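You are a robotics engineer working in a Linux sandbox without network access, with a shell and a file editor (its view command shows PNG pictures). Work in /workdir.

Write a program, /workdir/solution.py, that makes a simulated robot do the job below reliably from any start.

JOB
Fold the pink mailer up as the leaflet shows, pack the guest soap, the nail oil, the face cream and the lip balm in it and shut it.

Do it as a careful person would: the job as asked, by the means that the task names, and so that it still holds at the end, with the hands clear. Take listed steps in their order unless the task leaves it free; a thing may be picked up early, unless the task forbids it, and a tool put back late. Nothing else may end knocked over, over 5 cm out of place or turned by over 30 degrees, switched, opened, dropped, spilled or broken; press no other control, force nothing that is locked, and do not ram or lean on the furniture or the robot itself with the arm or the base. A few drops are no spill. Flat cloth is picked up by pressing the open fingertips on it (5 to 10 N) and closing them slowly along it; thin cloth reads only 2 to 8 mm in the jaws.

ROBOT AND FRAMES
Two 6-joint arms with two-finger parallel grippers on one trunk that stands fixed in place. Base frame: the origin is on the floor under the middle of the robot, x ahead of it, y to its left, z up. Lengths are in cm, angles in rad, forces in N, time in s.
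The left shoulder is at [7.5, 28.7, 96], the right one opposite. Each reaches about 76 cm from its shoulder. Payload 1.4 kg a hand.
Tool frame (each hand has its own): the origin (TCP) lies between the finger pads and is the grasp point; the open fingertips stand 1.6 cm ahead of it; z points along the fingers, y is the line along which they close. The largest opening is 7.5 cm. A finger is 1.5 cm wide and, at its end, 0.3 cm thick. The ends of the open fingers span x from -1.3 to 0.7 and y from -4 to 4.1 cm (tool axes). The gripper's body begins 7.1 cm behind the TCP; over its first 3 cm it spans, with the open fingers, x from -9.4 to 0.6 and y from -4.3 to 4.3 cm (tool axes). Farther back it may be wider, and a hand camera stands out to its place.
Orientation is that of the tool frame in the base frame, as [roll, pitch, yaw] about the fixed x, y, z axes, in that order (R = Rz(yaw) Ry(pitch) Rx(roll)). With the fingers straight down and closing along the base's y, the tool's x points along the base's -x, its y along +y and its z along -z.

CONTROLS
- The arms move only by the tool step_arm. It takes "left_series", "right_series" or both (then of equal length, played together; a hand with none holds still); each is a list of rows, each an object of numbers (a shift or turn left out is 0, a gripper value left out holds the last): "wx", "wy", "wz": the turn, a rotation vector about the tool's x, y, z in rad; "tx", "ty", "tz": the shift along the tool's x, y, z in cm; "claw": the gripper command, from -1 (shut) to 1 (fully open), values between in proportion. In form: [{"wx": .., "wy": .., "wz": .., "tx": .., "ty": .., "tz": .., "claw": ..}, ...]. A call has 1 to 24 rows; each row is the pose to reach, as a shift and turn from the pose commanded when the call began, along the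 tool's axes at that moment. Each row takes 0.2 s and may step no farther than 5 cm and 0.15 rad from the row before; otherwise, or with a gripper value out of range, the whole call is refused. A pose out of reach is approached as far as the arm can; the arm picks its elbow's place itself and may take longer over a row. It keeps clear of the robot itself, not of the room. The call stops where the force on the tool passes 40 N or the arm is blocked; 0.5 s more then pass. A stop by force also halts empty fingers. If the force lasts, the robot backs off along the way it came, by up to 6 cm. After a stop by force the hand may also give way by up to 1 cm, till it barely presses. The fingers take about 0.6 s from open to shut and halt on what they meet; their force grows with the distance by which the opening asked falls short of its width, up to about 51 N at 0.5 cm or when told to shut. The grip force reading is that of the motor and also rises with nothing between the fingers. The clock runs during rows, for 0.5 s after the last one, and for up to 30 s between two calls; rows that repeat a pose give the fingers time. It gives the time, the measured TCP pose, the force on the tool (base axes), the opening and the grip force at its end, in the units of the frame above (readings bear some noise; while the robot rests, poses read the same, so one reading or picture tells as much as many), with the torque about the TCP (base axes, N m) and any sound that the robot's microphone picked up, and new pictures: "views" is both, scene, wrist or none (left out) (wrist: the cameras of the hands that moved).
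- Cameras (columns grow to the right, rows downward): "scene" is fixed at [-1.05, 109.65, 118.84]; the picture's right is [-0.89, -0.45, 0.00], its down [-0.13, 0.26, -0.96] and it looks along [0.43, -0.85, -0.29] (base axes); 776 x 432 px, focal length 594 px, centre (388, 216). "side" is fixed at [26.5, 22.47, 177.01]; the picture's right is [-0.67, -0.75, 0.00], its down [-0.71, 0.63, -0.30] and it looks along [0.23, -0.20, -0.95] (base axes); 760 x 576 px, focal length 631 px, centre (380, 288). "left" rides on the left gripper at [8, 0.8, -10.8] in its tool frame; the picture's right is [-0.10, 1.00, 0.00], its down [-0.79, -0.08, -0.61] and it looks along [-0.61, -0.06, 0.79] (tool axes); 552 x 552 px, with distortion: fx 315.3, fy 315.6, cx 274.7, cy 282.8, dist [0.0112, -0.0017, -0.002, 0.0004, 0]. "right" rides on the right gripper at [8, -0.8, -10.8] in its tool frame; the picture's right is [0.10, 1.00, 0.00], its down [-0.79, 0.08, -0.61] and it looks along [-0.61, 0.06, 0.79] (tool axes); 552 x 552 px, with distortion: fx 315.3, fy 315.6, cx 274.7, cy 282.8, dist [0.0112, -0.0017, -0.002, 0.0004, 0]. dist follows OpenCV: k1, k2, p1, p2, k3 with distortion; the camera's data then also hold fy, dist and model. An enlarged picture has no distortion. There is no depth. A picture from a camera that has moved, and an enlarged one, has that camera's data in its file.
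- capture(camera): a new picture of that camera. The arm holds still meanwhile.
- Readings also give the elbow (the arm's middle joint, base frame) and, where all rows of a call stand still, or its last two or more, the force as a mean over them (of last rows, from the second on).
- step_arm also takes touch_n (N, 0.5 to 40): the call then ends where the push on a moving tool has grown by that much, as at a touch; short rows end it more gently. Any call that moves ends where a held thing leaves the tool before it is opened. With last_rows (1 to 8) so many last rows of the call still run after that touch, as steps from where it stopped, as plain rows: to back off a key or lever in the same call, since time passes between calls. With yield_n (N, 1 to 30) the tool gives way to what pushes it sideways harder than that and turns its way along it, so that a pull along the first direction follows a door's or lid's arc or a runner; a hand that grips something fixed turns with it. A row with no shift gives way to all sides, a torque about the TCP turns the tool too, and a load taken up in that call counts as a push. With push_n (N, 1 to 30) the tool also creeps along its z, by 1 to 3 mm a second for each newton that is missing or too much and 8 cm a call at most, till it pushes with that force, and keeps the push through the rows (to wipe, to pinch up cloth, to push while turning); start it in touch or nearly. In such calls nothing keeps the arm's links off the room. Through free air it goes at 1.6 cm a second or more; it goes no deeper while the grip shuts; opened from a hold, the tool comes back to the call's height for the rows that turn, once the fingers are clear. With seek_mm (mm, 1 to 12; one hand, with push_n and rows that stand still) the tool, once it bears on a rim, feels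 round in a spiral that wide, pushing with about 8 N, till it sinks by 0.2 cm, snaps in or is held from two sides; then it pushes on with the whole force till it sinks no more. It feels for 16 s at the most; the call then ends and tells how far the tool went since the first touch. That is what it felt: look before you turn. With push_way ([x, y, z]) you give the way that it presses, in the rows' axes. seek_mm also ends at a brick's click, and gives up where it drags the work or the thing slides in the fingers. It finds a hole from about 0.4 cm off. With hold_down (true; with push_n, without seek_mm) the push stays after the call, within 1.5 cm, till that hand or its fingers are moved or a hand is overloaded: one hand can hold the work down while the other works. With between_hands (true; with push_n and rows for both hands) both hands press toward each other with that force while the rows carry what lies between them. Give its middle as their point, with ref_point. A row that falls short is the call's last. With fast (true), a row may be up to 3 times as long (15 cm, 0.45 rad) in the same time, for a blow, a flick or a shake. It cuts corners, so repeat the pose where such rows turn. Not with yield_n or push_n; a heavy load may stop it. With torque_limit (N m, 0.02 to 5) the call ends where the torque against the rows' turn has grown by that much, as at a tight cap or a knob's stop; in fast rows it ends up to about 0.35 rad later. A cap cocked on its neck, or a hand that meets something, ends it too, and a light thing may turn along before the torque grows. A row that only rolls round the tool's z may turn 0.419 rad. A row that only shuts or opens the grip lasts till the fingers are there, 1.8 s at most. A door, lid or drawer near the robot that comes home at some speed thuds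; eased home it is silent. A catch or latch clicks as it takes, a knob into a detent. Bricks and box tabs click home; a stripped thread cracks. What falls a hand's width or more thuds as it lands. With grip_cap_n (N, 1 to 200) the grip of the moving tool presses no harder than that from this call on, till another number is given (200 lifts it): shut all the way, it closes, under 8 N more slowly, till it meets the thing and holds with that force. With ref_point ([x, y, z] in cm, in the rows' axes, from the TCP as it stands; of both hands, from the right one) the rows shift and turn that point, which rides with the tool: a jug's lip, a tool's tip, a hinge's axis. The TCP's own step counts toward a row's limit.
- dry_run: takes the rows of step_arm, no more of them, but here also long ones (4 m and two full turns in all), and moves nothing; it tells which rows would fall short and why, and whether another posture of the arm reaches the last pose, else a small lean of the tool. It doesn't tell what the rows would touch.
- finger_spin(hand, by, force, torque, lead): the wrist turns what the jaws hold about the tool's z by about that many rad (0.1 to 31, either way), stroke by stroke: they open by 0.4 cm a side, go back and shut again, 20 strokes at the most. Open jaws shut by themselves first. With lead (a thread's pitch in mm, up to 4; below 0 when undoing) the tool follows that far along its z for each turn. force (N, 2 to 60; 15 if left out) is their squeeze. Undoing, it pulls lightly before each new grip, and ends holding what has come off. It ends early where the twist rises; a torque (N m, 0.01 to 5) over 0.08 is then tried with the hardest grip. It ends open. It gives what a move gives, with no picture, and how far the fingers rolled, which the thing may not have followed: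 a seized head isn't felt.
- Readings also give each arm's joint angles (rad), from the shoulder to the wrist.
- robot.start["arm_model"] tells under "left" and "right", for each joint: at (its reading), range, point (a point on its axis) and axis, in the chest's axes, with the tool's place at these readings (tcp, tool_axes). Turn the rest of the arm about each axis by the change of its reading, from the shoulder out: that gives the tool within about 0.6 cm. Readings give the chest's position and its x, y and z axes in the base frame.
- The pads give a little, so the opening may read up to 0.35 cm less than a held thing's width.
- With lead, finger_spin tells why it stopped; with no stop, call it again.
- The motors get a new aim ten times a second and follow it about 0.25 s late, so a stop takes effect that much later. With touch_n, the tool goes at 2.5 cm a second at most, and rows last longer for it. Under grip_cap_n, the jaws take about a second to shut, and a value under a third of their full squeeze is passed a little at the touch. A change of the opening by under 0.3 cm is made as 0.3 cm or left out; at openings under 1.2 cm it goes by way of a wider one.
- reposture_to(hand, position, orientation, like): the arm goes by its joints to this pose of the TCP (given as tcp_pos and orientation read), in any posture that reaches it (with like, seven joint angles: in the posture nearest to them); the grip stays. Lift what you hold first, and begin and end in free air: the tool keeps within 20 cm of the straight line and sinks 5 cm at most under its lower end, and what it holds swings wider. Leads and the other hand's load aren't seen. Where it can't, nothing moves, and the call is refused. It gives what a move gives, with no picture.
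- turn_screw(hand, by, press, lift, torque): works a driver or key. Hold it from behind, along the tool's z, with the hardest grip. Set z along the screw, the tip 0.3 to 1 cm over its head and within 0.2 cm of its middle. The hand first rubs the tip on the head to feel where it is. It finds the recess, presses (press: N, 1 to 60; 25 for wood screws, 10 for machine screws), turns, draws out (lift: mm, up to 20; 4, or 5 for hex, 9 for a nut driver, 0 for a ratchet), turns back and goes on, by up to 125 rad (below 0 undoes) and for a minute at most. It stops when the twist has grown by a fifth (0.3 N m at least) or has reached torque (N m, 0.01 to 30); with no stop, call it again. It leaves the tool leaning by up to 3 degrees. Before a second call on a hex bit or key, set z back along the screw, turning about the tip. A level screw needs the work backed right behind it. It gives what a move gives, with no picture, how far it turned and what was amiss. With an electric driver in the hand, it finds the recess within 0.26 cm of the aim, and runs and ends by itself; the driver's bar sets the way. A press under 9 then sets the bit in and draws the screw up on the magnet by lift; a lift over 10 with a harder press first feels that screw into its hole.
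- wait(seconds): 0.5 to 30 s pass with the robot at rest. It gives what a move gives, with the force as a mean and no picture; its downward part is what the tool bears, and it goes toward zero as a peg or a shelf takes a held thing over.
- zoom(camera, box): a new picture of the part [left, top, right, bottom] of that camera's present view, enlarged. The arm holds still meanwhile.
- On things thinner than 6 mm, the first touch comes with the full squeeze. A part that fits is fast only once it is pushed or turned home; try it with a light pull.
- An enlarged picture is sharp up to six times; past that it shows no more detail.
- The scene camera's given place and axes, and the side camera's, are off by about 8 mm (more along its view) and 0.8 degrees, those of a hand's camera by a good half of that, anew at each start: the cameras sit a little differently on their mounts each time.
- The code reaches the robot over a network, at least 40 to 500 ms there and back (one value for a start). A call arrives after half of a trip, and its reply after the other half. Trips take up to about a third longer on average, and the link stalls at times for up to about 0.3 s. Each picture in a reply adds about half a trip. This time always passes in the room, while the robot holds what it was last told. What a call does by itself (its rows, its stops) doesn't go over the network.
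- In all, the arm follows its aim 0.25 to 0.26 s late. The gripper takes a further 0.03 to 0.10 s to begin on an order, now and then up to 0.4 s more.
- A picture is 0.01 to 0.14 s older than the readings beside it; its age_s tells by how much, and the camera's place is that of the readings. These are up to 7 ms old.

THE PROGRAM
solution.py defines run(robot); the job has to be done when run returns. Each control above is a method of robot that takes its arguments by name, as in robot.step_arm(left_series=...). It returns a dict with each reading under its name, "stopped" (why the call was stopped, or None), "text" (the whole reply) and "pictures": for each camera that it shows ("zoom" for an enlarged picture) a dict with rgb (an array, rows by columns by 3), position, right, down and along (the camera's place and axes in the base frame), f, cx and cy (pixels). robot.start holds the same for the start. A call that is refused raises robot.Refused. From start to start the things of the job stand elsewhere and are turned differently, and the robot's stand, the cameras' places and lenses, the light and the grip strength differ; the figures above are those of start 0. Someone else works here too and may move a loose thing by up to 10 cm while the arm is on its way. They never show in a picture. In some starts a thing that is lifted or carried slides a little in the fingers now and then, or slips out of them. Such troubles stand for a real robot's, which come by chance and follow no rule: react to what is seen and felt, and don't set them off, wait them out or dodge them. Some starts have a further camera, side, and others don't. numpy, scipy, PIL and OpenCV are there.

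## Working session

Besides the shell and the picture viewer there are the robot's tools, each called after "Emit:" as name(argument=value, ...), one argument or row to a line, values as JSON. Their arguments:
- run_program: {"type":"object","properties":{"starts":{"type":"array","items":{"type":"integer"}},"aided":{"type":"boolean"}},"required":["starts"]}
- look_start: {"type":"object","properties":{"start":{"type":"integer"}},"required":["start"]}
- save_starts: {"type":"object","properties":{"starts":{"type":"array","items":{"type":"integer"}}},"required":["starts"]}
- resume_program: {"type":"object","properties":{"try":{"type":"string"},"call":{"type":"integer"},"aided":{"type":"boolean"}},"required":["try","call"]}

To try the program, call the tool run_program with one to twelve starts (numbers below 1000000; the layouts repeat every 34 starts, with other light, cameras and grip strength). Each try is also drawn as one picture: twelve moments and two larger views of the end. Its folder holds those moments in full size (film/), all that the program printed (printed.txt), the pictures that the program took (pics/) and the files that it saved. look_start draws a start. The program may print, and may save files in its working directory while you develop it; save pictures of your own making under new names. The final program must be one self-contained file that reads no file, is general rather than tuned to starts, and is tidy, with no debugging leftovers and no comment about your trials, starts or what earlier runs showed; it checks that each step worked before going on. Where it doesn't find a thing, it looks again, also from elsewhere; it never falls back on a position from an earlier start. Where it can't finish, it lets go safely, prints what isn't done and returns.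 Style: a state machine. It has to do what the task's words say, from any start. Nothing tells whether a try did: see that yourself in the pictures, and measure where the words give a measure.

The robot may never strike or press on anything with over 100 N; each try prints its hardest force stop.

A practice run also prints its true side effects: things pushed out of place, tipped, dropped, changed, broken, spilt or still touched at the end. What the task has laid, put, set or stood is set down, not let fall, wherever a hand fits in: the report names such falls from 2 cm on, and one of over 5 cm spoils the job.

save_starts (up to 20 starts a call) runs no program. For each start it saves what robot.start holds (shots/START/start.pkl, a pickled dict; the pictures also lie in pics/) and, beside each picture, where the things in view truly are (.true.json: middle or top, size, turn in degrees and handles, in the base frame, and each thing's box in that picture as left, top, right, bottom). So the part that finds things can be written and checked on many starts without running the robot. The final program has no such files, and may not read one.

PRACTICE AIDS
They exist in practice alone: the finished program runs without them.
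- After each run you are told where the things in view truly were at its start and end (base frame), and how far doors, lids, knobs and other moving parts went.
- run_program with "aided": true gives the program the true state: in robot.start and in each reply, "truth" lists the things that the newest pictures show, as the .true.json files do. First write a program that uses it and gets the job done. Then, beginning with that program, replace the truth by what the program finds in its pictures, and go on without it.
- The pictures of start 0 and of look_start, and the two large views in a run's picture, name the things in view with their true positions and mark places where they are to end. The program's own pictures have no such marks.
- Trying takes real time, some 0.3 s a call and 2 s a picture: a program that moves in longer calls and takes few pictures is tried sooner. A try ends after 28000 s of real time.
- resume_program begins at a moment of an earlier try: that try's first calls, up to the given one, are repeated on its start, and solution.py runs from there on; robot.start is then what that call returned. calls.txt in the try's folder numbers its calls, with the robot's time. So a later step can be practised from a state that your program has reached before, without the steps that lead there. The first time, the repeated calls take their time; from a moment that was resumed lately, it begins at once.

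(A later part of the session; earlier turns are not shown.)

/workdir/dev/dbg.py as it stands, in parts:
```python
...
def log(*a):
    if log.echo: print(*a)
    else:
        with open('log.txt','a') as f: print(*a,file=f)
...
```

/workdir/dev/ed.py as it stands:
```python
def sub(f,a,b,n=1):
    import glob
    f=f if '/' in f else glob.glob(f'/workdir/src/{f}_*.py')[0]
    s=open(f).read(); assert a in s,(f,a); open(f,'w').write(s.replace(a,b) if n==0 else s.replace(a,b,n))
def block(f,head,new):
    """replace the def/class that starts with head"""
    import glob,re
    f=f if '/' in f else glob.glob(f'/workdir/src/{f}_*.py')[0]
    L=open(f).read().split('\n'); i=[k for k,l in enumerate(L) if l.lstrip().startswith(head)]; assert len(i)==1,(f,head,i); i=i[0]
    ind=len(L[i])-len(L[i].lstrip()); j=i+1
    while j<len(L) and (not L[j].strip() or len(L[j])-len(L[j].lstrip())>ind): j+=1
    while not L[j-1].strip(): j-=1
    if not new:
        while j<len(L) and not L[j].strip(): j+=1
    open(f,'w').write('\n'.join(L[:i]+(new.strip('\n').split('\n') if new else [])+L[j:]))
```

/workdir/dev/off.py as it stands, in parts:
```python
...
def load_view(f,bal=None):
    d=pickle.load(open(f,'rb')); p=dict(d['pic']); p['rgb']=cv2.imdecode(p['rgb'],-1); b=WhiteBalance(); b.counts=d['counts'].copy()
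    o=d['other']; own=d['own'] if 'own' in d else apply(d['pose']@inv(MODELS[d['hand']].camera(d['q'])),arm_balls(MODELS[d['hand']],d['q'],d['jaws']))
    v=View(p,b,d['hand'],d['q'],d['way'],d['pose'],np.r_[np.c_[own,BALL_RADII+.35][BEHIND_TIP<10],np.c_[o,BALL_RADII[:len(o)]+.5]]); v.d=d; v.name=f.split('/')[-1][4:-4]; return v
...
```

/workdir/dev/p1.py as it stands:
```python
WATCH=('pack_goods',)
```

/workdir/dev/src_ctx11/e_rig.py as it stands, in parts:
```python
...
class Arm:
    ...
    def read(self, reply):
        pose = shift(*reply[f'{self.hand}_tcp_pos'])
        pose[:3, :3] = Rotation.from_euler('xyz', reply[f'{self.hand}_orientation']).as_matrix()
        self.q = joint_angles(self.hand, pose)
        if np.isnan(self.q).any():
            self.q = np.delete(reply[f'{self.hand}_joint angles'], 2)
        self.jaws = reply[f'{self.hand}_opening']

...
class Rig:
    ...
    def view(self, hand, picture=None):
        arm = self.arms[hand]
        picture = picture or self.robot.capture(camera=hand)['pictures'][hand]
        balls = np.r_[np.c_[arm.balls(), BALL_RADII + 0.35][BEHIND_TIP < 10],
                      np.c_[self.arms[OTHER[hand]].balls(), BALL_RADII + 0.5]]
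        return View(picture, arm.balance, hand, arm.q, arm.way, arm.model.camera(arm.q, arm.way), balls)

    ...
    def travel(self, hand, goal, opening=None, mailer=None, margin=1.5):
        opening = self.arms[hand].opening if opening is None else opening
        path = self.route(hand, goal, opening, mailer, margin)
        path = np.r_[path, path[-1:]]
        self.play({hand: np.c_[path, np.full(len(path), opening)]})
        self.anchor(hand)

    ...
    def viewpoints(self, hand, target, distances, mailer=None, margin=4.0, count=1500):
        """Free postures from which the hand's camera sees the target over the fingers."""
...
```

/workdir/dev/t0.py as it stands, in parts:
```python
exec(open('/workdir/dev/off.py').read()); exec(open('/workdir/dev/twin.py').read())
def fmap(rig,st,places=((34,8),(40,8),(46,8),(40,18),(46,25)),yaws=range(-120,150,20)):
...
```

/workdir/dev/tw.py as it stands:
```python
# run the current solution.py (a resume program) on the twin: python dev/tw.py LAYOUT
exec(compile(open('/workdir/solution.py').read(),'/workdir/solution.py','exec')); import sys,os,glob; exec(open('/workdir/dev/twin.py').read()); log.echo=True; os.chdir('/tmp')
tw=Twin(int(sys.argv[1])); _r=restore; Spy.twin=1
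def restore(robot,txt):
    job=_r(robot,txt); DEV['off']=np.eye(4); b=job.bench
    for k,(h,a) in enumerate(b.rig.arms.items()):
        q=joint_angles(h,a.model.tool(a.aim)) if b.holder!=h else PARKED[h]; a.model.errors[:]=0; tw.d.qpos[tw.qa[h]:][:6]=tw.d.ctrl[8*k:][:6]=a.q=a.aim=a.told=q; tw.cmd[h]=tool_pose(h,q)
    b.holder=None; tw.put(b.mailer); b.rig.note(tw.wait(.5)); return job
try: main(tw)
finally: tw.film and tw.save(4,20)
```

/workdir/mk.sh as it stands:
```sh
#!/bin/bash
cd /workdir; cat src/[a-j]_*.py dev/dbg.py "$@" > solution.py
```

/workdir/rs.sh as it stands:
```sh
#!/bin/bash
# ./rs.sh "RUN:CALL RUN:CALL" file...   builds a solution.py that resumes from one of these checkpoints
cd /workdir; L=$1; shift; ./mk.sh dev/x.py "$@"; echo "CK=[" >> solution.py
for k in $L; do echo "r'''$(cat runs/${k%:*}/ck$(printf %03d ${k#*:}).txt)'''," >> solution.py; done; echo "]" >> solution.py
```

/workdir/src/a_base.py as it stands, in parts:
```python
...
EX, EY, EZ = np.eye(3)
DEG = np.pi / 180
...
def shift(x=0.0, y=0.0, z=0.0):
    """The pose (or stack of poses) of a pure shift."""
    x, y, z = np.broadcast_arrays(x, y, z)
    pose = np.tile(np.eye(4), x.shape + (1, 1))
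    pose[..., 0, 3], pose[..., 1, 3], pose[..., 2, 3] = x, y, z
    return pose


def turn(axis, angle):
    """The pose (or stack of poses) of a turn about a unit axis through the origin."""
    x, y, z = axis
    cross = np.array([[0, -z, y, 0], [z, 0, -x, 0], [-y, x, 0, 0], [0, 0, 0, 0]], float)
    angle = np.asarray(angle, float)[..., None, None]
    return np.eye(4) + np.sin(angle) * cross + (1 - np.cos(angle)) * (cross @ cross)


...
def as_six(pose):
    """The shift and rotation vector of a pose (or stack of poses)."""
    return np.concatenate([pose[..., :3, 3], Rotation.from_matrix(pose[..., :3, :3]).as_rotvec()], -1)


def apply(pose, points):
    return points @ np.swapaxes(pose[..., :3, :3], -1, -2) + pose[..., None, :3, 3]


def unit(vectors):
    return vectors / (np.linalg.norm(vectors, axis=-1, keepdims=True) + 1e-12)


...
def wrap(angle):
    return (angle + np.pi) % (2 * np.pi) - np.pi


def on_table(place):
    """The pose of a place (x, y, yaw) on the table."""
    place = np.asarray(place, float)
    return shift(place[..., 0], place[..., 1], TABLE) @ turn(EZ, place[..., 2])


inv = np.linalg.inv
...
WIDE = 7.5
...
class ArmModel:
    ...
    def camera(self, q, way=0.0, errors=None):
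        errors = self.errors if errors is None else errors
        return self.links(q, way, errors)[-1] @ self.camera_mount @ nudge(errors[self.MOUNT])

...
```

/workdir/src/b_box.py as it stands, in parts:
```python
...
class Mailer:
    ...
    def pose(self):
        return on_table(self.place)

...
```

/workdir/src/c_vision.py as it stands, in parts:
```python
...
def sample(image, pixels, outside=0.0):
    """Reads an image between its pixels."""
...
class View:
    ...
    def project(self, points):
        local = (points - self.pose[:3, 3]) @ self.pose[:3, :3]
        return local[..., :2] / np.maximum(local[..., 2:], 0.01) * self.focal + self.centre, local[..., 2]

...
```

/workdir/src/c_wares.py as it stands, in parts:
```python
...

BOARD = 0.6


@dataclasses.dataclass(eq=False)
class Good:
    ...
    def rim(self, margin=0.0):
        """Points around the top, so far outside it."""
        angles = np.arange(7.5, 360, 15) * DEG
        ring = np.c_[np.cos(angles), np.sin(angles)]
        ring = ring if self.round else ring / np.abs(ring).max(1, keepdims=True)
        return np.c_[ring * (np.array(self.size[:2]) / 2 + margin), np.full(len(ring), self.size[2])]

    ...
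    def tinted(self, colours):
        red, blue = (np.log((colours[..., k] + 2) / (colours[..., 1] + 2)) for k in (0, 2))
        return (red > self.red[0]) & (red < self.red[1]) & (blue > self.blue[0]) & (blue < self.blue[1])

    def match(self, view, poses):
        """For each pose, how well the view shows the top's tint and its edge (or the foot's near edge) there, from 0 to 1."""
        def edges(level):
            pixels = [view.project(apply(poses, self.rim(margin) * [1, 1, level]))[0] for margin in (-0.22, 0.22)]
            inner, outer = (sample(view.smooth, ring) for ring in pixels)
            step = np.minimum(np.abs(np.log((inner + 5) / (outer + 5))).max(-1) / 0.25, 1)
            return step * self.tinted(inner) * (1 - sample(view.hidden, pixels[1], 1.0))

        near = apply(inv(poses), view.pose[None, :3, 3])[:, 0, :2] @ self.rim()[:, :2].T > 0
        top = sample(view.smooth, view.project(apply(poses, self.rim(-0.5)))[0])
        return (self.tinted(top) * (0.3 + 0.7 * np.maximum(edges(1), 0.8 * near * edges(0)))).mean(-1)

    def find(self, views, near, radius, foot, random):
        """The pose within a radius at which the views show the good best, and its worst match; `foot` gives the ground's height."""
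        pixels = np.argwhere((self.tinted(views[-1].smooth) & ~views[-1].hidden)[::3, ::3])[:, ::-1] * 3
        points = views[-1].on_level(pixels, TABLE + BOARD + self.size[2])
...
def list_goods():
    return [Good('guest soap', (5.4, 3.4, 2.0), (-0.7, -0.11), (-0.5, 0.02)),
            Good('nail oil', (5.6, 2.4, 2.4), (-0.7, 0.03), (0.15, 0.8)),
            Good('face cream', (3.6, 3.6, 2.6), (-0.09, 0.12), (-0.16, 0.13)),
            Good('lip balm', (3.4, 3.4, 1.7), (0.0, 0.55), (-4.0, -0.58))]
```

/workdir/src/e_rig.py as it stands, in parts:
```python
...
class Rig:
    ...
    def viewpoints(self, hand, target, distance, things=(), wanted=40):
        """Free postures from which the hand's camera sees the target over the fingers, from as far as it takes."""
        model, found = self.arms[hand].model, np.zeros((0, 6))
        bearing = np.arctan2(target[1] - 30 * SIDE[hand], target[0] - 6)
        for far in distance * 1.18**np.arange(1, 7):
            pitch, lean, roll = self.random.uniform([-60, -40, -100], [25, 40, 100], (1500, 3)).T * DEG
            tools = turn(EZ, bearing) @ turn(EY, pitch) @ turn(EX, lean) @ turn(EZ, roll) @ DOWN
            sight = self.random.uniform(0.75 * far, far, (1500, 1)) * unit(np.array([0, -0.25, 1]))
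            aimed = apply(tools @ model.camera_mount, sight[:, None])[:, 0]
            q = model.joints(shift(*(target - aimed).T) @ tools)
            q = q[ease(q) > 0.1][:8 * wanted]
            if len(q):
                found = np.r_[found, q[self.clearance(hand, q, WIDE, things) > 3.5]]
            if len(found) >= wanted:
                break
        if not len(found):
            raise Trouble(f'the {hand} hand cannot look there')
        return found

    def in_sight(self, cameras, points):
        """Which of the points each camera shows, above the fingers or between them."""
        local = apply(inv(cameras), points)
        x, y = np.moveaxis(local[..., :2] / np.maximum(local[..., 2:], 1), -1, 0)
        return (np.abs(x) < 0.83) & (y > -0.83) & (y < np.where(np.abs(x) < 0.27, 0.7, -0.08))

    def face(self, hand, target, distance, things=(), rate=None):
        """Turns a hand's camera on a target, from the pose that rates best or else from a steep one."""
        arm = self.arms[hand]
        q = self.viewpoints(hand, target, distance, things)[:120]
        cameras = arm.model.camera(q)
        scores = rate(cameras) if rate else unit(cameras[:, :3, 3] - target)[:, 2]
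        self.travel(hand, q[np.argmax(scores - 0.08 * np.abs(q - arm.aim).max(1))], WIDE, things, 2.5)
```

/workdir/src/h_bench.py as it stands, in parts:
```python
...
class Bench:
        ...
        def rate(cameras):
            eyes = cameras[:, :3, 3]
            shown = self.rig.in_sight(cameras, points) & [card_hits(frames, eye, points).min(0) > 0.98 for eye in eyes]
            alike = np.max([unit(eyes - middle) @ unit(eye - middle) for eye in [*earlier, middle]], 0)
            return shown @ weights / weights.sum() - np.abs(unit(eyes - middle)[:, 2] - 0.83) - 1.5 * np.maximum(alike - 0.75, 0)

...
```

View /workdir/pics/sheet.png

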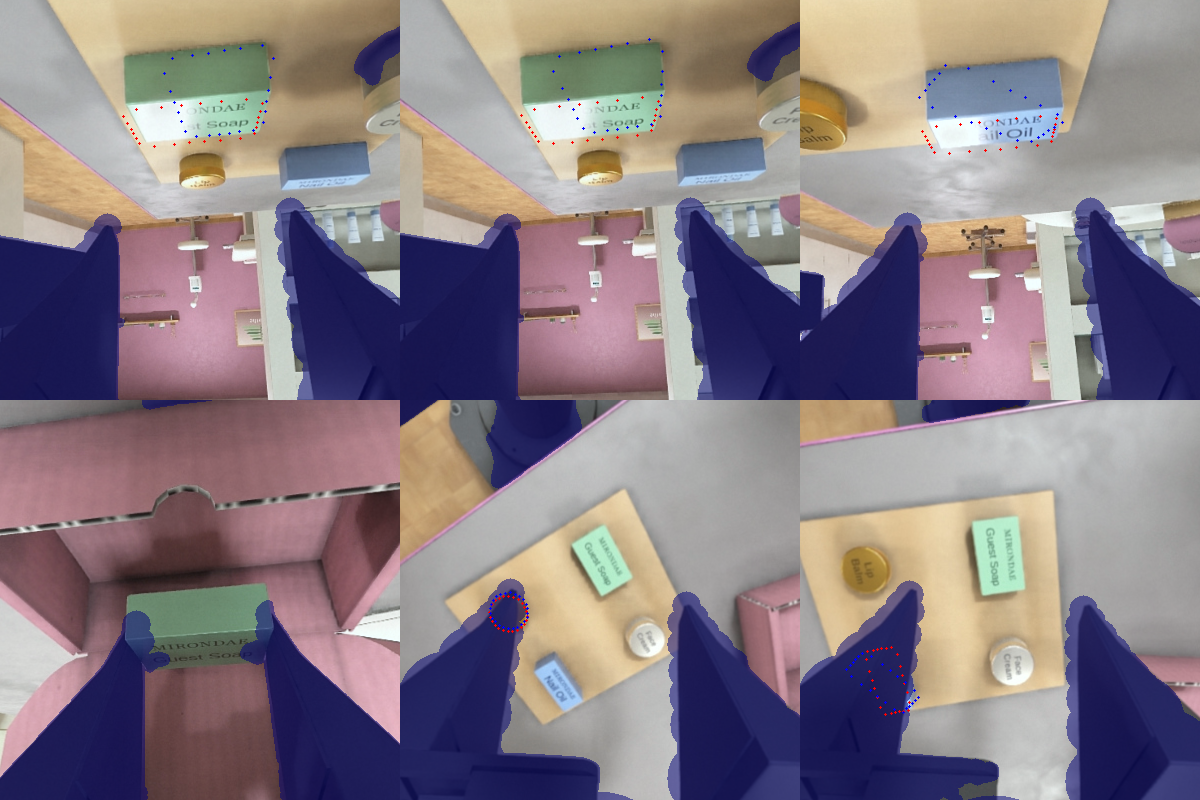

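```bash
cd /workdir && python - <<'E'
exec(open('dev/ed.py').read())
block('/workdir/src/c_wares.py','def match(','''
    def match(self, view, poses):
        """For each pose, how well the view shows the good's tint and the edge of its top or foot there, from 0 to 1."""
        def colours(margin, level):
            return sample(view.smooth, view.project(apply(poses, self.rim(margin) * [1, 1, level]))[0])

        def edges(level):
            inner, outer = colours(-0.22, level), colours(0.22, level)
            step = np.minimum(np.abs(np.log((inner + 5) / (outer + 5))).max(-1) / 0.25, 1)
            return (0.2 + 0.8 * step * (outer.max(-1) > 70)) * (self.tinted(inner) | (inner.min(-1) > GLARE))

        near = apply(inv(poses), view.pose[None, :3, 3])[:, 0, :2] @ self.rim()[:, :2].T > 0
        tint = self.tinted(colours(-0.5, 1)).mean(-1) + (near * self.tinted(colours(0, 0.5))).mean(-1)
        return np.minimum(tint / 0.6, 1) * np.maximum(edges(1), 0.8 * near * edges(0)).mean(-1)
''')
sub('/workdir/src/c_wares.py',"BOARD = 0.6\n","BOARD = 0.6\nGLARE = 190  # the brightness from which on a glossy top loses its tint\n")
sub('e',"sight = self.random.uniform(0.75 * far, far, (1500, 1)) * unit(np.array([0, -0.25, 1]))","sight = self.random.uniform(0.75 * far, far, (1500, 1)) * unit(EZ - self.random.uniform(0.2, 0.48, (1500, 1)) * EY)")
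block('e','def face(','''
    def face(self, hand, target, distance, things=(), rate=None):
        """Turns a hand's camera on a target, from the pose that rates best or else from a steep one with a wide view."""
        arm = self.arms[hand]
        q = self.viewpoints(hand, target, distance, things)[:120]
        cameras, around = arm.model.camera(q), target + distance / 3 * turn(EZ, np.arange(0, 6.2, 0.4))[:, :3, 0]
        scores = rate(cameras) if rate else unit(cameras[:, :3, 3] - target)[:, 2] + self.in_sight(cameras, around).mean(1) / 3
        self.travel(hand, q[np.argmax(scores - 0.08 * np.abs(q - arm.aim).max(1))], WIDE, things, 2.5)
''')
E
cat > /tmp/a.py <<'E'
exec(open('/workdir/dev/off.py').read())
G=list_goods(); rnd=np.random.default_rng(0); true=[(30.2,-8.3,0),(38.5,-18.4,0),(38.9,-8.4,0),(29.8,-18.3,0)]
for f in sorted(glob.glob('/workdir/runs/052_start18/view*.pkl'))[:42]:
    v=load_view(f); out=[]
    for g,p in zip(G,true):
        P=shift(z=.6)@on_table(p); px,d=v.project(apply(P,g.rim()))
        if sample(v.hidden,px,1.).mean()>.1: out.append('      -          '); continue
        Q,m=g.find([v],P[:3,3],17 if d.mean()>24 else 2,lambda p:np.full(len(p),.6),rnd); s=as_six(inv(P)@Q); out.append(f'{m:.2f} {np.hypot(*s[:2]):4.1f} {0 if g.round else wrap(2*s[5])/2/DEG:3.0f} d{d.mean():2.0f}')
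    if any('d' in o for o in out): print(v.name,' | '.join(out))
E
python /tmp/a.py
```

```text
503r       -           | 1.00  0.1  -0 d21 | 0.97  0.3   0 d24 | 0.87  0.1   0 d20
505r 1.00  0.1  -0 d21 | 1.00  0.3  -1 d19 |       -           | 0.99  0.0   0 d18
509l 0.97  0.5   1 d13 | 0.54  1.8  23 d23 | 0.84  0.4   0 d13 | 0.59  2.2   0 d23
512l       -           | 0.75  2.8   1 d50 | 0.97  0.3   0 d44 |       -          
513r       -           |       -           | 1.00  0.1   0 d27 |       -          
516r 1.00  0.1  -0 d28 | 1.00  0.3   0 d32 | 1.00  0.1   0 d31 |       -          
518r 1.00  0.1   0 d20 | 1.00  0.3   0 d23 |       -           |       -          
522l 0.98  0.4  -1 d14 | 0.71  3.0  -3 d23 | 0.85  0.4   0 d13 | 0.33  0.1   0 d24
525l       -           | 0.60  3.4  -5 d51 | 0.94  0.5   0 d43 | 0.58  2.4   0 d51
529r 1.00  0.1  -1 d30 | 1.00  0.2  -0 d32 | 1.00  0.1   0 d32 |       -          
531r 1.00  0.0  -0 d18 |       -           |       -           |       -          
535l 0.97  0.4  -0 d14 | 0.70  2.8  -2 d23 | 0.82  0.4   0 d13 | 0.59  2.1   0 d23
538l       -           | 0.75  2.8  -1 d49 | 0.78  9.4   0 d43 |       -          
542r 1.00  0.1  -0 d23 |       -           | 1.00  0.2   0 d26 | 0.98  0.1   0 d23
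544r 1.00  0.1  -0 d20 |       -           | 0.98  0.1   0 d22 | 1.00  0.4   0 d21
548l 0.97  0.5  -1 d13 | 0.51  2.6 -69 d23 | 0.77  0.4   0 d13 | 0.36  0.0   0 d23
551l       -           | 0.72  3.0  -0 d45 |       -           |       -          
555r 1.00  0.1   1 d25 | 1.00  0.3   1 d28 |       -           |       -          
557r 1.00  0.2   1 d21 | 1.00  0.3  -0 d24 |       -           |       -          
561l 0.95  0.5  -0 d13 | 0.67  1.6  26 d23 | 0.86  0.5   0 d13 | 0.35  1.0   0 d23
568r 0.93  0.1  -1 d26 |       -           | 1.00  0.0   0 d22 | 0.98  0.2   0 d24
570r 0.98  0.2  -2 d20 |       -           | 1.00  0.1   0 d17 |       -          
574l 0.95  0.4  -1 d15 |       -           | 1.00  0.3   0 d14 | 0.68  1.3   0 d24
591r       -           | 1.00  0.1  -0 d22 | 0.89  0.2   0 d25 | 0.94  0.2   0 d22
593r       -           | 1.00  0.1  -0 d20 | 0.93  0.2   0 d22 | 0.86  0.2   0 d21
597l       -           | 0.95  0.6   0 d14 |       -           | 0.91  0.9   0 d15
600l       -           |       -           | 0.89  0.2   0 d31 |       -          
604r       -           | 1.00  0.1  -0 d27 | 0.97  0.2   0 d26 | 0.91  0.2   0 d26
606r       -           | 1.00  0.1   0 d21 | 0.99  0.3   0 d19 | 0.95  0.2   0 d19
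610l       -           | 0.96  0.5   1 d14 |       -           | 0.96  0.7   0 d15
613l       -           | 0.62  2.9  -3 d43 | 0.94  0.5   0 d37 | 0.63  2.4   0 d40
614r       -           |       -           | 0.96  0.1   0 d27 |       -          
617r       -           | 1.00  0.1  -0 d27 | 1.00  0.2   0 d25 | 0.93  0.2   0 d27
619r       -           | 1.00  0.2  -1 d18 |       -           | 0.91  0.3   0 d18
623l       -           | 0.96  0.6   2 d14 |       -           | 0.95  0.8   0 d15
```

```bash
cd /workdir && ./mk.sh dev/x.py && (timeout 1500 python -u dev/tw.py 18 > /tmp/tw18.txt 2>&1 &) ; sleep 100; grep -v "^      \. " /tmp/tw18.txt | cut -c1-200 | tail -30; ./rs.sh 052_start18:588 dev/p1.py; grep -n "^58[6-9]\|^ *58[6-9]" runs/052_start18/calls.txt | cut -c1-150
```

```text
  LOOK 136 330s n2 sh0.85 cpu4 (50.25 15.25 5.8)  front=71 back=61 lid=3 lfe=88 lw=5 
       err None 
-- folding_ear left back ear 143 10
   plan left -0.94 [8.2,13.1,0.4] up[-3,8,4] cam[-9,-4,0] hold [-0.0,-3.9,0.7] up[-6,0,8] cam[-8,0,-6] call 136
     confirm 139 r (0.23 0.08 -0.3) agree 1320>1367 sh0.83 true None
TROUBLE 143 the left hand has lost the card
  LOOK 149 362s n2 sh0.78 cpu4 (48.53 15.42 16.9)  front=71 back=46 lid=-6 tuck=-8 lfe=87 lbe=44 lo=4 lt=34 li=28 lw=9 rbe=4 rw=8 
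       err None 
-- folding_ear left back ear 143 10
   plan left -0.52 [5.9,13.3,2.7] up[-5,3,8] cam[-8,-3,-5] hold [1.2,-6.4,0.7] up[-7,1,8] cam[-8,1,-7] call 149
     confirm 152 r (0.10 0.11 -0.1) agree 1703>1679 sh0.44 true None
  LOOK 163 404s n2 sh0.89 cpu4 (48.52 15.42 16.8)  front=71 back=57 lid=-20 tuck=-5 lfe=87 lbe=88 lt=35 li=29 lw=7 
       err None 
-- folding_ear right front ear 143 10
    carry to (52.84 6.52 28.0) call 163
     confirm 166 r (-0.13 0.16 0.1) agree 1144>1140 sh0.96 true None
       -> (52.84 6.52 28.0)
  LOOK 174 422s n2 sh0.88 cpu3 (52.61 6.46 28.2)  front=68 back=58 lid=-23 lfe=86 lbe=88 lt=35 li=29 lw=6 
       err None 
   plan right -0.08 [-7.9,-13.2,0.5] up[-6,-5,6] cam[-6,8,1] hold [1.1,2.0,0.5] up[1,3,10] cam[3,9,-3] call 174
     confirm 177 l (-0.02 -0.12 0.1) agree 2184>2184 sh0.74 true None
  LOOK 188 465s n2 sh0.83 cpu3 (52.60 6.55 28.2)  front=68 back=60 lid=-25 lfe=87 lbe=89 lt=35 li=29 lw=6 rfe=86 
       err None 
-- folding_ear right back ear 143 10
   plan right -0.97 [7.7,-13.2,0.8] up[-8,-1,6] cam[-3,-8,-5] hold [2.0,8.3,0.5] up[-3,1,9] cam[-9,3,-3] call 188
     confirm 190 l (0.02 -0.21 -0.2) agree 1915>1932 sh0.61 true None
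  LOOK 202 506s n2 sh0.85 cpu4 (52.59 6.51 28.4)  front=61 back=54 lid=-24 lfe=87 lbe=88 lt=36 li=30 lw=4 rfe=70 
       err None 
-- folding_ear right front ear 143 10
   plan right -0.04 [-3.7,-12.0,3.5] up[-6,-5,6] cam[-8,4,-5] hold [0.9,-0.9,0.6] up[1,5,9] cam[1,9,-5] call 202
586:586 1213.2 s step_arm
587:587 1213.3 s zoom
588:588 1215.3 s step_arm
589:589 1219.8 s step_arm
```

Emit:
resume_program(
  try="052_start18",
  call=588,
  aided=true,
)

```text
start 18: the program ran to its end; ended at 1638 s after 183 calls; force stops 0; side effects: none; picture: runs/053_start18/film.png
truly, at the start (base frame, cm): pink mailer middle [33.6, 25.7, 74.1], turned -81.0 degrees; guest soap middle [31.3, -7.9, 75.6], turned 0.0 degrees; pink mailer inside top [34.0, 25.8, 74.3], turned -81.0 degrees; nail oil middle [39.7, -17.9, 75.8], turned 0.0 degrees; face cream middle [40.0, -7.9, 75.9], turned 0.0 degrees; lip balm middle [31.0, -17.9, 75.4], turned 0.0 degrees; pink mailer right outer wall middle [35.5, 13.6, 74.1], turned to -0.0 degrees (shut 90.0, open 0.0); pink mailer right wall top middle [36.1, 10.4, 74.1], turned to 0.0 degrees (shut 90.0, open 0.0); pink mailer right back ear middle [43.7, 15.7, 74.1], turned to 0.0 degrees (shut 90.0, open 0.0); pink mailer right front ear middle [27.1, 13.0, 74.1], turned to -0.0 degrees (shut 90.0, open 0.0); pink mailer back wall middle [42.1, 27.1, 74.1], turned to -0.0 degrees (shut 90.0, open 0.0); pink mailer front wall middle [25.2, 24.4, 74.1], turned to 0.0 degrees (shut 90.0, open 0.0); gift goods board middle [35.5, -12.9, 74.3], turned 0.0 degrees; pink mailer right inner wall middle [36.6, 7.3, 74.1], turned to 0.0 degrees (shut 90.0, open 0.0); pink mailer right lid wing middle [52.1, 18.2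, 74.1], turned to 0.0 degrees (shut 90.0, open 0.0); pink mailer lid middle [50.3, 28.4, 74.1], turned to -0.0 degrees (shut 90.0, open 0.0)
truly, at the end (base frame, cm): pink mailer middle [35.5, 11.1, 74.1], turned -58.0 degrees; guest soap middle [34.6, 10.4, 75.3], turned 121.0 degrees; pink mailer inside top [35.9, 11.3, 74.3], turned -58.0 degrees; nail oil middle [37.9, 12.5, 75.5], turned 119.0 degrees; face cream middle [39.1, 7.4, 75.6], turned 167.0 degrees; lip balm middle [32.0, 15.9, 75.1], turned 10.0 degrees; pink mailer left wall top middle [30.8, 18.7, 79.9], turned to 93.5 degrees (shut 90.0, open 0.0); gift goods board middle [35.5, -12.9, 74.3], turned 0.0 degrees; pink mailer left outer wall middle [30.6, 19.0, 77.1], turned to 89.5 degrees (shut 90.0, open 0.0); pink mailer left lid wing middle [31.2, 18.1, 77.6], turned to 88.9 degrees (shut 90.0, open 0.0); pink mailer left inner wall middle [31.0, 18.4, 77.1], turned to 85.8 degrees (shut 90.0, open 0.0); pink mailer left front ear middle [28.1, 17.1, 77.0], turned to 89.5 degrees (shut 90.0, open 0.0); pink mailer lid middle [35.6, 11.1, 79.7], turned to 91.1 degrees (shut 90.0, open 0.0)
truly, parts that move: pink mailer right outer wall turns from 90 (shut) to 0 (open) degrees: -0 at the start, -0 to 89.5 on the way, 89.5 at the end; pink mailer right wall top turns from 90 (shut) to 0 (open) degrees: 0 at the start, 0 to 93.4 on the way, 93.3 at the end; pink mailer right back ear turns from 90 (shut) to 0 (open) degrees: 0 at the start, 0 to 89.5 on the way, 89.5 at the end; pink mailer right front ear turns from 90 (shut) to 0 (open) degrees: -0 at the start, -0 to 89.5 on the way, 89.5 at the end; pink mailer back wall turns from 90 (shut) to 0 (open) degrees: -0 at the start, -0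 to 91.3 on the way, 91.3 at the end; pink mailer front wall turns from 90 (shut) to 0 (open) degrees: 0 at the start, 0 to 91.3 on the way, 89.1 at the end; pink mailer right inner wall turns from 90 (shut) to 0 (open) degrees: 0 at the start, 0 to 86 on the way, 86 at the end; pink mailer right lid wing turns from 90 (shut) to 0 (open) degrees: 0 at the start, 0 to 154.1 on the way, 91.3 at the end
The mailer is folded, packed and shut.
```

```bash
cd /workdir && cat > lg.sh <<'E'
#!/bin/bash
# ./lg.sh [RUN] [START]: log without per-move lines
cd /workdir; N=$(ls runs | tail -1 | cut -c1-3); for d in runs/${1:-$N}_start${2:-*}; do echo "== $d"; grep -v "^      \. \|^    [ ~^]*$\|^  File" $d/log.txt | cut -c1-200; done
E
./lg.sh; echo; grep -v "^      \. \|err None\|confirm\|   plan" /tmp/tw18.txt | cut -c1-170 | tail -32
```

```text
== runs/053_start18
-- pack nail oil
  LOCATE 593 nail oil [ 38.4 -18.5  74.6] yaw 180 | true [ 38.5 -18.4  75.8] yaw 0.0 tilt 0 ['oil 1.00', 'cream 1.00', 'balm 0.90', 'oil 1.00']
  TAKE 603 left [38.6,-18.3,75.4] up[0,6,8] cam[0,8,-6] nail oil [ 38.6 -17.9  74.6] yaw -178 | true [ 38.5 -18.4  75.8] yaw 0.0 tilt 0 ['oil 0.97'] jaws 5.54 F 8.3
     confirm 605 l (-0.04 0.07 -0.0) agree 1855>1860 sh0.82 true (0.12 0.05 0.0)
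  PACKED 611 nail oil [2.5 0.1 0.3] yaw -91
-- pack face cream
  LOCATE 616 face cream [38.9 -8.5 74.6] yaw 162 | true [38.9 -8.4 75.9] yaw 0.0 tilt 0 ['cream 1.00', 'balm 0.97', 'cream 1.00']
  TAKE 623 right [38.8,-8.3,75.3] up[-3,3,9] cam[-6,7,-4] face cream [38.7 -8.2 74.6] yaw 162 | true [38.9 -8.4 75.9] yaw 0.0 tilt 0 ['cream 0.96'] jaws 3.54 F 5.0
     confirm 625 r (-0.01 -0.14 -0.6) agree 1285>1318 sh0.57 true (0.12 0.05 0.0)
  PACKED 631 face cream [ 1.2 -5.3  0.3] yaw -63
-- pack lip balm
  LOCATE 635 lip balm [ 29.8 -18.4  74.6] yaw 94 | true [ 29.8 -18.3  75.4] yaw 0.0 tilt 0 ['balm 0.99', 'balm 1.00']
    carry to (32.82 11.81 -15.8) call 635
     confirm 638 l (0.37 -0.03 -0.0) agree 974>991 sh0.70 true (0.11 0.04 0.1)
       -> (32.82 11.81 -15.8)
  LOOK 650 1330s n2 sh0.92 cpu1 (33.18 11.83 -16.3)  lw=13 
       err (0.08 0.09 0.3) 
-- pack lip balm
  LOCATE 655 lip balm [ 29.7 -18.4  74.6] yaw 52 | true [ 29.8 -18.3  75.4] yaw 0.0 tilt 0 ['balm 1.00', 'balm 1.00']
  TAKE 662 right [30.0,-18.4,75.3] up[2,-4,9] cam[4,-8,-5] lip balm [ 30.1 -18.6  74.6] yaw 52 | true [ 29.8 -18.3  75.4] yaw 0.0 tilt 0 ['balm 0.87'] jaws 3.31 F 9.8
     confirm 665 r (-0.04 -0.27 -0.0) agree 1174>1168 sh0.79 true (0.11 0.06 0.1)
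  PACKED 671 lip balm [-0.5  5.3  0.3] yaw 31
-- folding_tuck 100 8
    carry to (43.24 18.75 -0.8) call 671
     confirm 676 l (0.09 -0.02 -0.0) agree 886>894 sh0.85 true (0.11 0.05 0.2)
       -> (43.24 18.75 -0.8)
  LOOK 684 1404s n2 sh0.88 cpu1 (42.78 18.61 -1.3)  lw=13 
       err (0.07 -0.02 0.3) 
   plan right -0.53 [5.8,-3.1,19.3] up[0,-10,1] cam[0,-1,-10] hold [-5.6,3.7,3.5] up[0,6,8] cam[0,8,-6] call 684
     confirm 686 l (0.10 0.50 0.0) agree 1087>1103 sh0.92 true (0.08 -0.02 0.3)
  LOOK 700 1453s n2 sh0.93 cpu1 (42.80 18.60 -1.1)  tuck=57 lw=13 
       err (0.13 -0.06 0.2) 
-- folding_wing left 155 8
   plan left -0.73 [6.9,12.4,11.1] up[-4,8,3] cam[-6,-5,6] hold [-5.6,2.0,3.4] up[0,-6,8] cam[0,-8,-6] call 700
     confirm 704 r (0.02 -0.14 -0.1) agree 735>732 sh0.83 true (0.15 -0.08 0.2)
  LOOK 722 1507s n2 sh0.89 cpu2 (42.70 18.79 -1.3)  tuck=58 lw=89 
       err (0.19 0.08 -0.4) 
-- folding_wing right 155 8
   plan right -1.01 [7.8,-12.1,10.6] up[0,-10,3] cam[-6,-2,-8] hold [-5.6,0.9,3.6] up[0,8,7] cam[0,7,-8] call 722
     confirm 725 l (0.01 0.50 0.3) agree 928>918 sh0.75 true (0.18 0.07 -0.4)
  LOOK 743 1567s n2 sh0.92 cpu2 (42.53 18.70 -1.0)  tuck=58 lw=87 rw=91 
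       err (0.05 -0.04 -0.4) 
-- shutting
    carry to (35.38 10.63 31.0) call 743
     confirm 746 l (0.16 0.02 0.1) agree 643>643 sh0.78 true (0.08 0.01 0.1)
       -> (35.38 10.63 31.0)
  LOOK 754 1592s n2 sh0.89 cpu1 (34.97 10.51 30.8)  tuck=57 lw=88 rw=91 
       err (0.01 -0.08 -0.1) 
   plan left -0.15 [5.5,1.1,17.8] up[4,4,8] cam[-2,9,-3] call 754
     confirm 757 l (0.04 0.17 0.1) agree 555>565 sh0.96 true (0.02 -0.07 -0.0)
  LOOK 769 1628s n2 sh0.90 cpu2 (34.66 10.54 30.7)  lid=88 tuck=92 lw=75 rw=91 
       err (0.05 -0.05 -0.1) lid=-3 lw=-14
END 771 1638.0 clicks 4 cpu 32 {'left': array([0.29, 0.7 , 0.42, 0.5 , 0.55, 0.44]), 'right': array([0.18, 0.73, 0.51, 0.56, 0.42, 0.36])}

  LOOK 202 506s n2 sh0.85 cpu4 (52.59 6.51 28.4)  front=61 back=54 lid=-24 lfe=87 lbe=88 lt=36 li=30 lw=4 rfe=70 
-- folding_ear right front ear 143 10
  LOOK 215 546s n2 sh0.82 cpu4 (52.64 6.32 28.4)  front=62 back=55 lid=-24 lfe=89 lbe=88 lt=35 li=29 lw=3 rfe=85 rbe=-3 
-- folding_ear right back ear 143 10
  LOOK 228 581s n2 sh0.82 cpu4 (52.70 6.47 28.7)  front=76 back=55 lid=-26 lfe=85 lbe=86 lt=36 li=29 lw=3 rfe=69 rbe=-3 
-- folding_ear right front ear 143 10
  LOOK 245 628s n4 sh0.85 cpu8 (52.71 6.44 28.7)  front=72 back=56 lid=-27 lfe=85 lbe=87 lt=36 li=29 lw=3 rfe=90 
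-- folding_ear right back ear 143 10
  LOOK 259 670s n2 sh0.83 cpu4 (52.68 6.70 29.5)  front=72 back=54 lid=-25 lfe=86 lbe=87 lt=36 li=29 lw=4 rfe=91 
-- folding_ear right back ear 143 10
  LOOK 273 711s n2 sh0.82 cpu4 (52.90 6.60 29.9)  front=68 back=54 lid=-24 lfe=84 lbe=85 lt=35 li=28 lw=3 rfe=66 rbe=-3 
-- folding_ear right front ear 143 10
  LOOK 286 750s n2 sh0.81 cpu4 (52.86 6.58 29.7)  front=68 back=53 lid=-23 lfe=85 lbe=83 lt=35 li=28 lw=4 rfe=93 
-- folding_ear right back ear 143 10
  LOOK 299 785s n2 sh0.76 cpu5 (52.96 6.60 30.2)  front=76 back=53 lid=-24 lfe=84 lbe=85 lt=35 li=28 lw=3 rfe=92 
-- folding_ear right back ear 143 10
  LOOK 312 819s n2 sh0.81 cpu4 (53.05 6.79 30.9)  front=68 back=53 lid=-24 lfe=85 lbe=85 lt=35 li=28 lw=3 rfe=93 rbe=-3 
-- folding_ear right back ear 143 10
    carry to (49.37 3.99 30.0) call 312
       -> (49.37 3.99 30.0)
  LOOK 323 839s n2 sh0.80 cpu4 (49.36 3.79 30.0)  front=66 back=59 lid=-26 lfe=82 lbe=87 lt=35 li=28 lw=4 rfe=69 rbe=-3 
  LOOK 338 884s n2 sh0.86 cpu5 (49.50 3.93 30.6)  front=65 back=54 lid=-24 lfe=84 lbe=85 lt=35 li=28 lw=3 rfe=70 
-- folding_ear right back ear 143 10
  LOOK 351 919s n2 sh0.85 cpu4 (49.69 3.96 31.5)  front=68 back=53 lid=-24 lfe=83 lbe=81 lt=35 li=27 lw=4 rfe=36 rbe=-3 
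-- folding_ear right front ear 143 10
  LOOK 369 964s n4 sh0.81 cpu9 (49.59 4.08 31.4)  front=71 back=55 lid=-25 lfe=82 lbe=80 lt=36 li=29 lw=3 rbe=-3 
-- folding_ear right front ear 143 10
  LOOK 382 1000s n2 sh0.74 cpu4 (49.63 3.88 31.3)  front=68 back=55 lid=-23 lfe=82 lbe=84 lt=35 li=28 lw=3 rfe=94 
-- folding_ear right back ear 143 10
  LOOK 395 1040s n2 sh0.84 cpu5 (49.71 4.05 31.9)  front=68 back=53 lid=-23 lfe=82 lbe=83 lt=35 li=28 lw=4 rfe=94 
Stopped at fold_ears (it does not come right): the mailer is not folded up; the guest soap is not packed; the nail oil is not packed; the face cream is not packed; the li
END 397 1047.7999999890467 clicks 0 cpu 265 {'left': array([0.2 , 0.63, 0.48, 0.53, 0.46, 0.35]), 'right': array([0.11, 0.56, 0.47, 0.53, 0.46, 0.34])}
```

View /workdir/runs/053_start18/film.png

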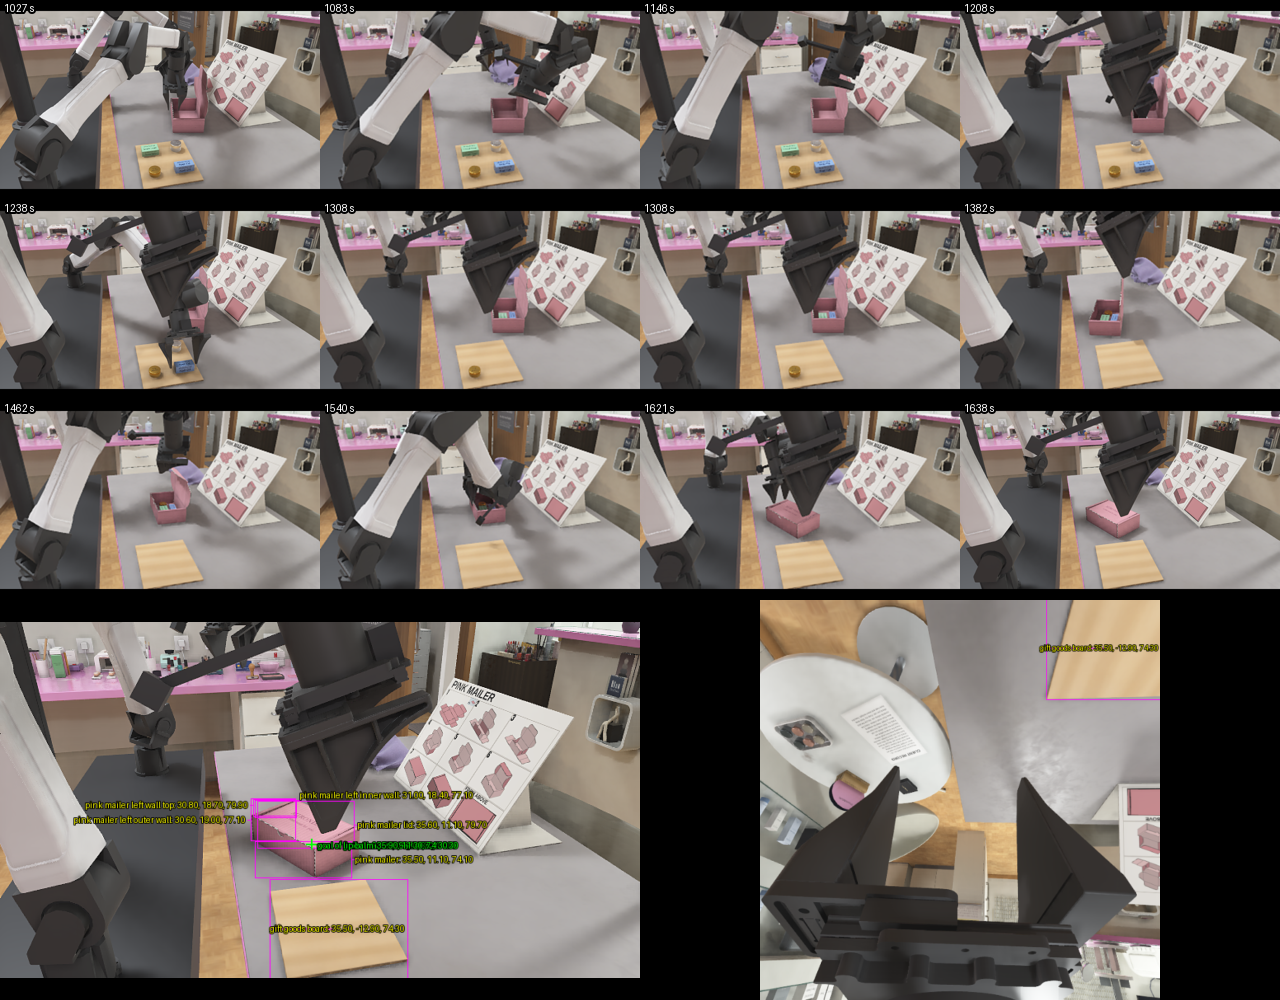

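```bash
cd /workdir && sed -n '/^def next_step/,/^def main/p' runs/037_start18/solution.py | cut -c1-220; grep -v "^      \. \|err None\|confirm" /tmp/tw18.txt | cut -c1-170 | head -24; ./mk.sh dev/x.py
```

```text
def next_step(m,done):
    ears=[s+e for s in SIDE for e in (' front ear',' back ear')]
    if max(m[e] for e in ears)<40:
        if m['front']<20: return turning_page,
        if m['front']<74: return raising_front,150,20
        if m['back']<70: return raising_back,152,20
    for e in ears:
        if m[e]<70: return folding_ear,e,143,10
    for s in SIDE:
        if m[s+' outer']<15: return tilting,s,60
    for s in ((raising_front,96,1),(raising_back,96,1)):
        if s not in done: return s
    for s in SIDE:
        if (roll,s) not in done: return roll,s
def main(robot):
SURVEY 53 true [] [] est (33.51 25.70 8.9) misfit 71 views 20 / 23 spots 0 edge 19.8 board [42.13 67.61 74.  ]
-- turning_page
   plan left -0.64 [-8.1,-5.6,0.7] up[-2,1,10] cam[0,10,0] hold [12.4,-10.4,0.8] up[-2,-7,6] cam[-1,-6,-8] call 53
  LOOK 73 161s n2 sh0.96 cpu5 (33.77 25.90 9.0)  front=60 back=36 
-- raising_front 143 20
   plan right -0.26 [-8.4,-7.1,4.6] up[-3,-5,8] cam[2,-9,-4] hold [2.7,4.1,0.4] up[-1,0,10] cam[-10,0,-1] call 73
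  LOOK 90 205s n2 sh0.88 cpu4 (33.82 25.90 9.2)  front=80 back=35 
-- raising_back 143 20
   plan left -0.38 [18.1,10.8,6.3] up[0,0,10] cam[0,-10,0] hold [-1.6,-17.5,0.3] up[0,0,10] cam[-7,7,-1] call 90
  LOOK 110 263s n2 sh0.90 cpu4 (33.52 25.89 10.0)  front=78 back=80 lw=4 
-- folding_ear left front ear 143 10
    carry to (50.27 15.07 5.4) call 110
       -> (50.27 15.07 5.4)
  LOOK 121 287s n2 sh0.97 cpu4 (50.12 15.15 5.6)  front=74 back=60 lbe=-3 lw=5 rbe=-3 
   plan left -0.15 [-8.0,13.1,0.9] up[-6,6,5] cam[-8,-6,-1] hold [1.3,-1.6,0.7] up[-7,-1,7] cam[-7,-1,-7] call 121
  LOOK 136 330s n2 sh0.85 cpu4 (50.25 15.25 5.8)  front=71 back=61 lid=3 lfe=88 lw=5 
-- folding_ear left back ear 143 10
   plan left -0.94 [8.2,13.1,0.4] up[-3,8,4] cam[-9,-4,0] hold [-0.0,-3.9,0.7] up[-6,0,8] cam[-8,0,-6] call 136
TROUBLE 143 the left hand has lost the card
  LOOK 149 362s n2 sh0.78 cpu4 (48.53 15.42 16.9)  front=71 back=46 lid=-6 tuck=-8 lfe=87 lbe=44 lo=4 lt=34 li=28 lw=9 rbe=4 rw=8 
-- folding_ear left back ear 143 10
   plan left -0.52 [5.9,13.3,2.7] up[-5,3,8] cam[-8,-3,-5] hold [1.2,-6.4,0.7] up[-7,1,8] cam[-8,1,-7] call 149
  LOOK 163 404s n2 sh0.89 cpu4 (48.52 15.42 16.8)  front=71 back=57 lid=-20 tuck=-5 lfe=87 lbe=88 lt=35 li=29 lw=7 
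-- folding_ear right front ear 143 10
```

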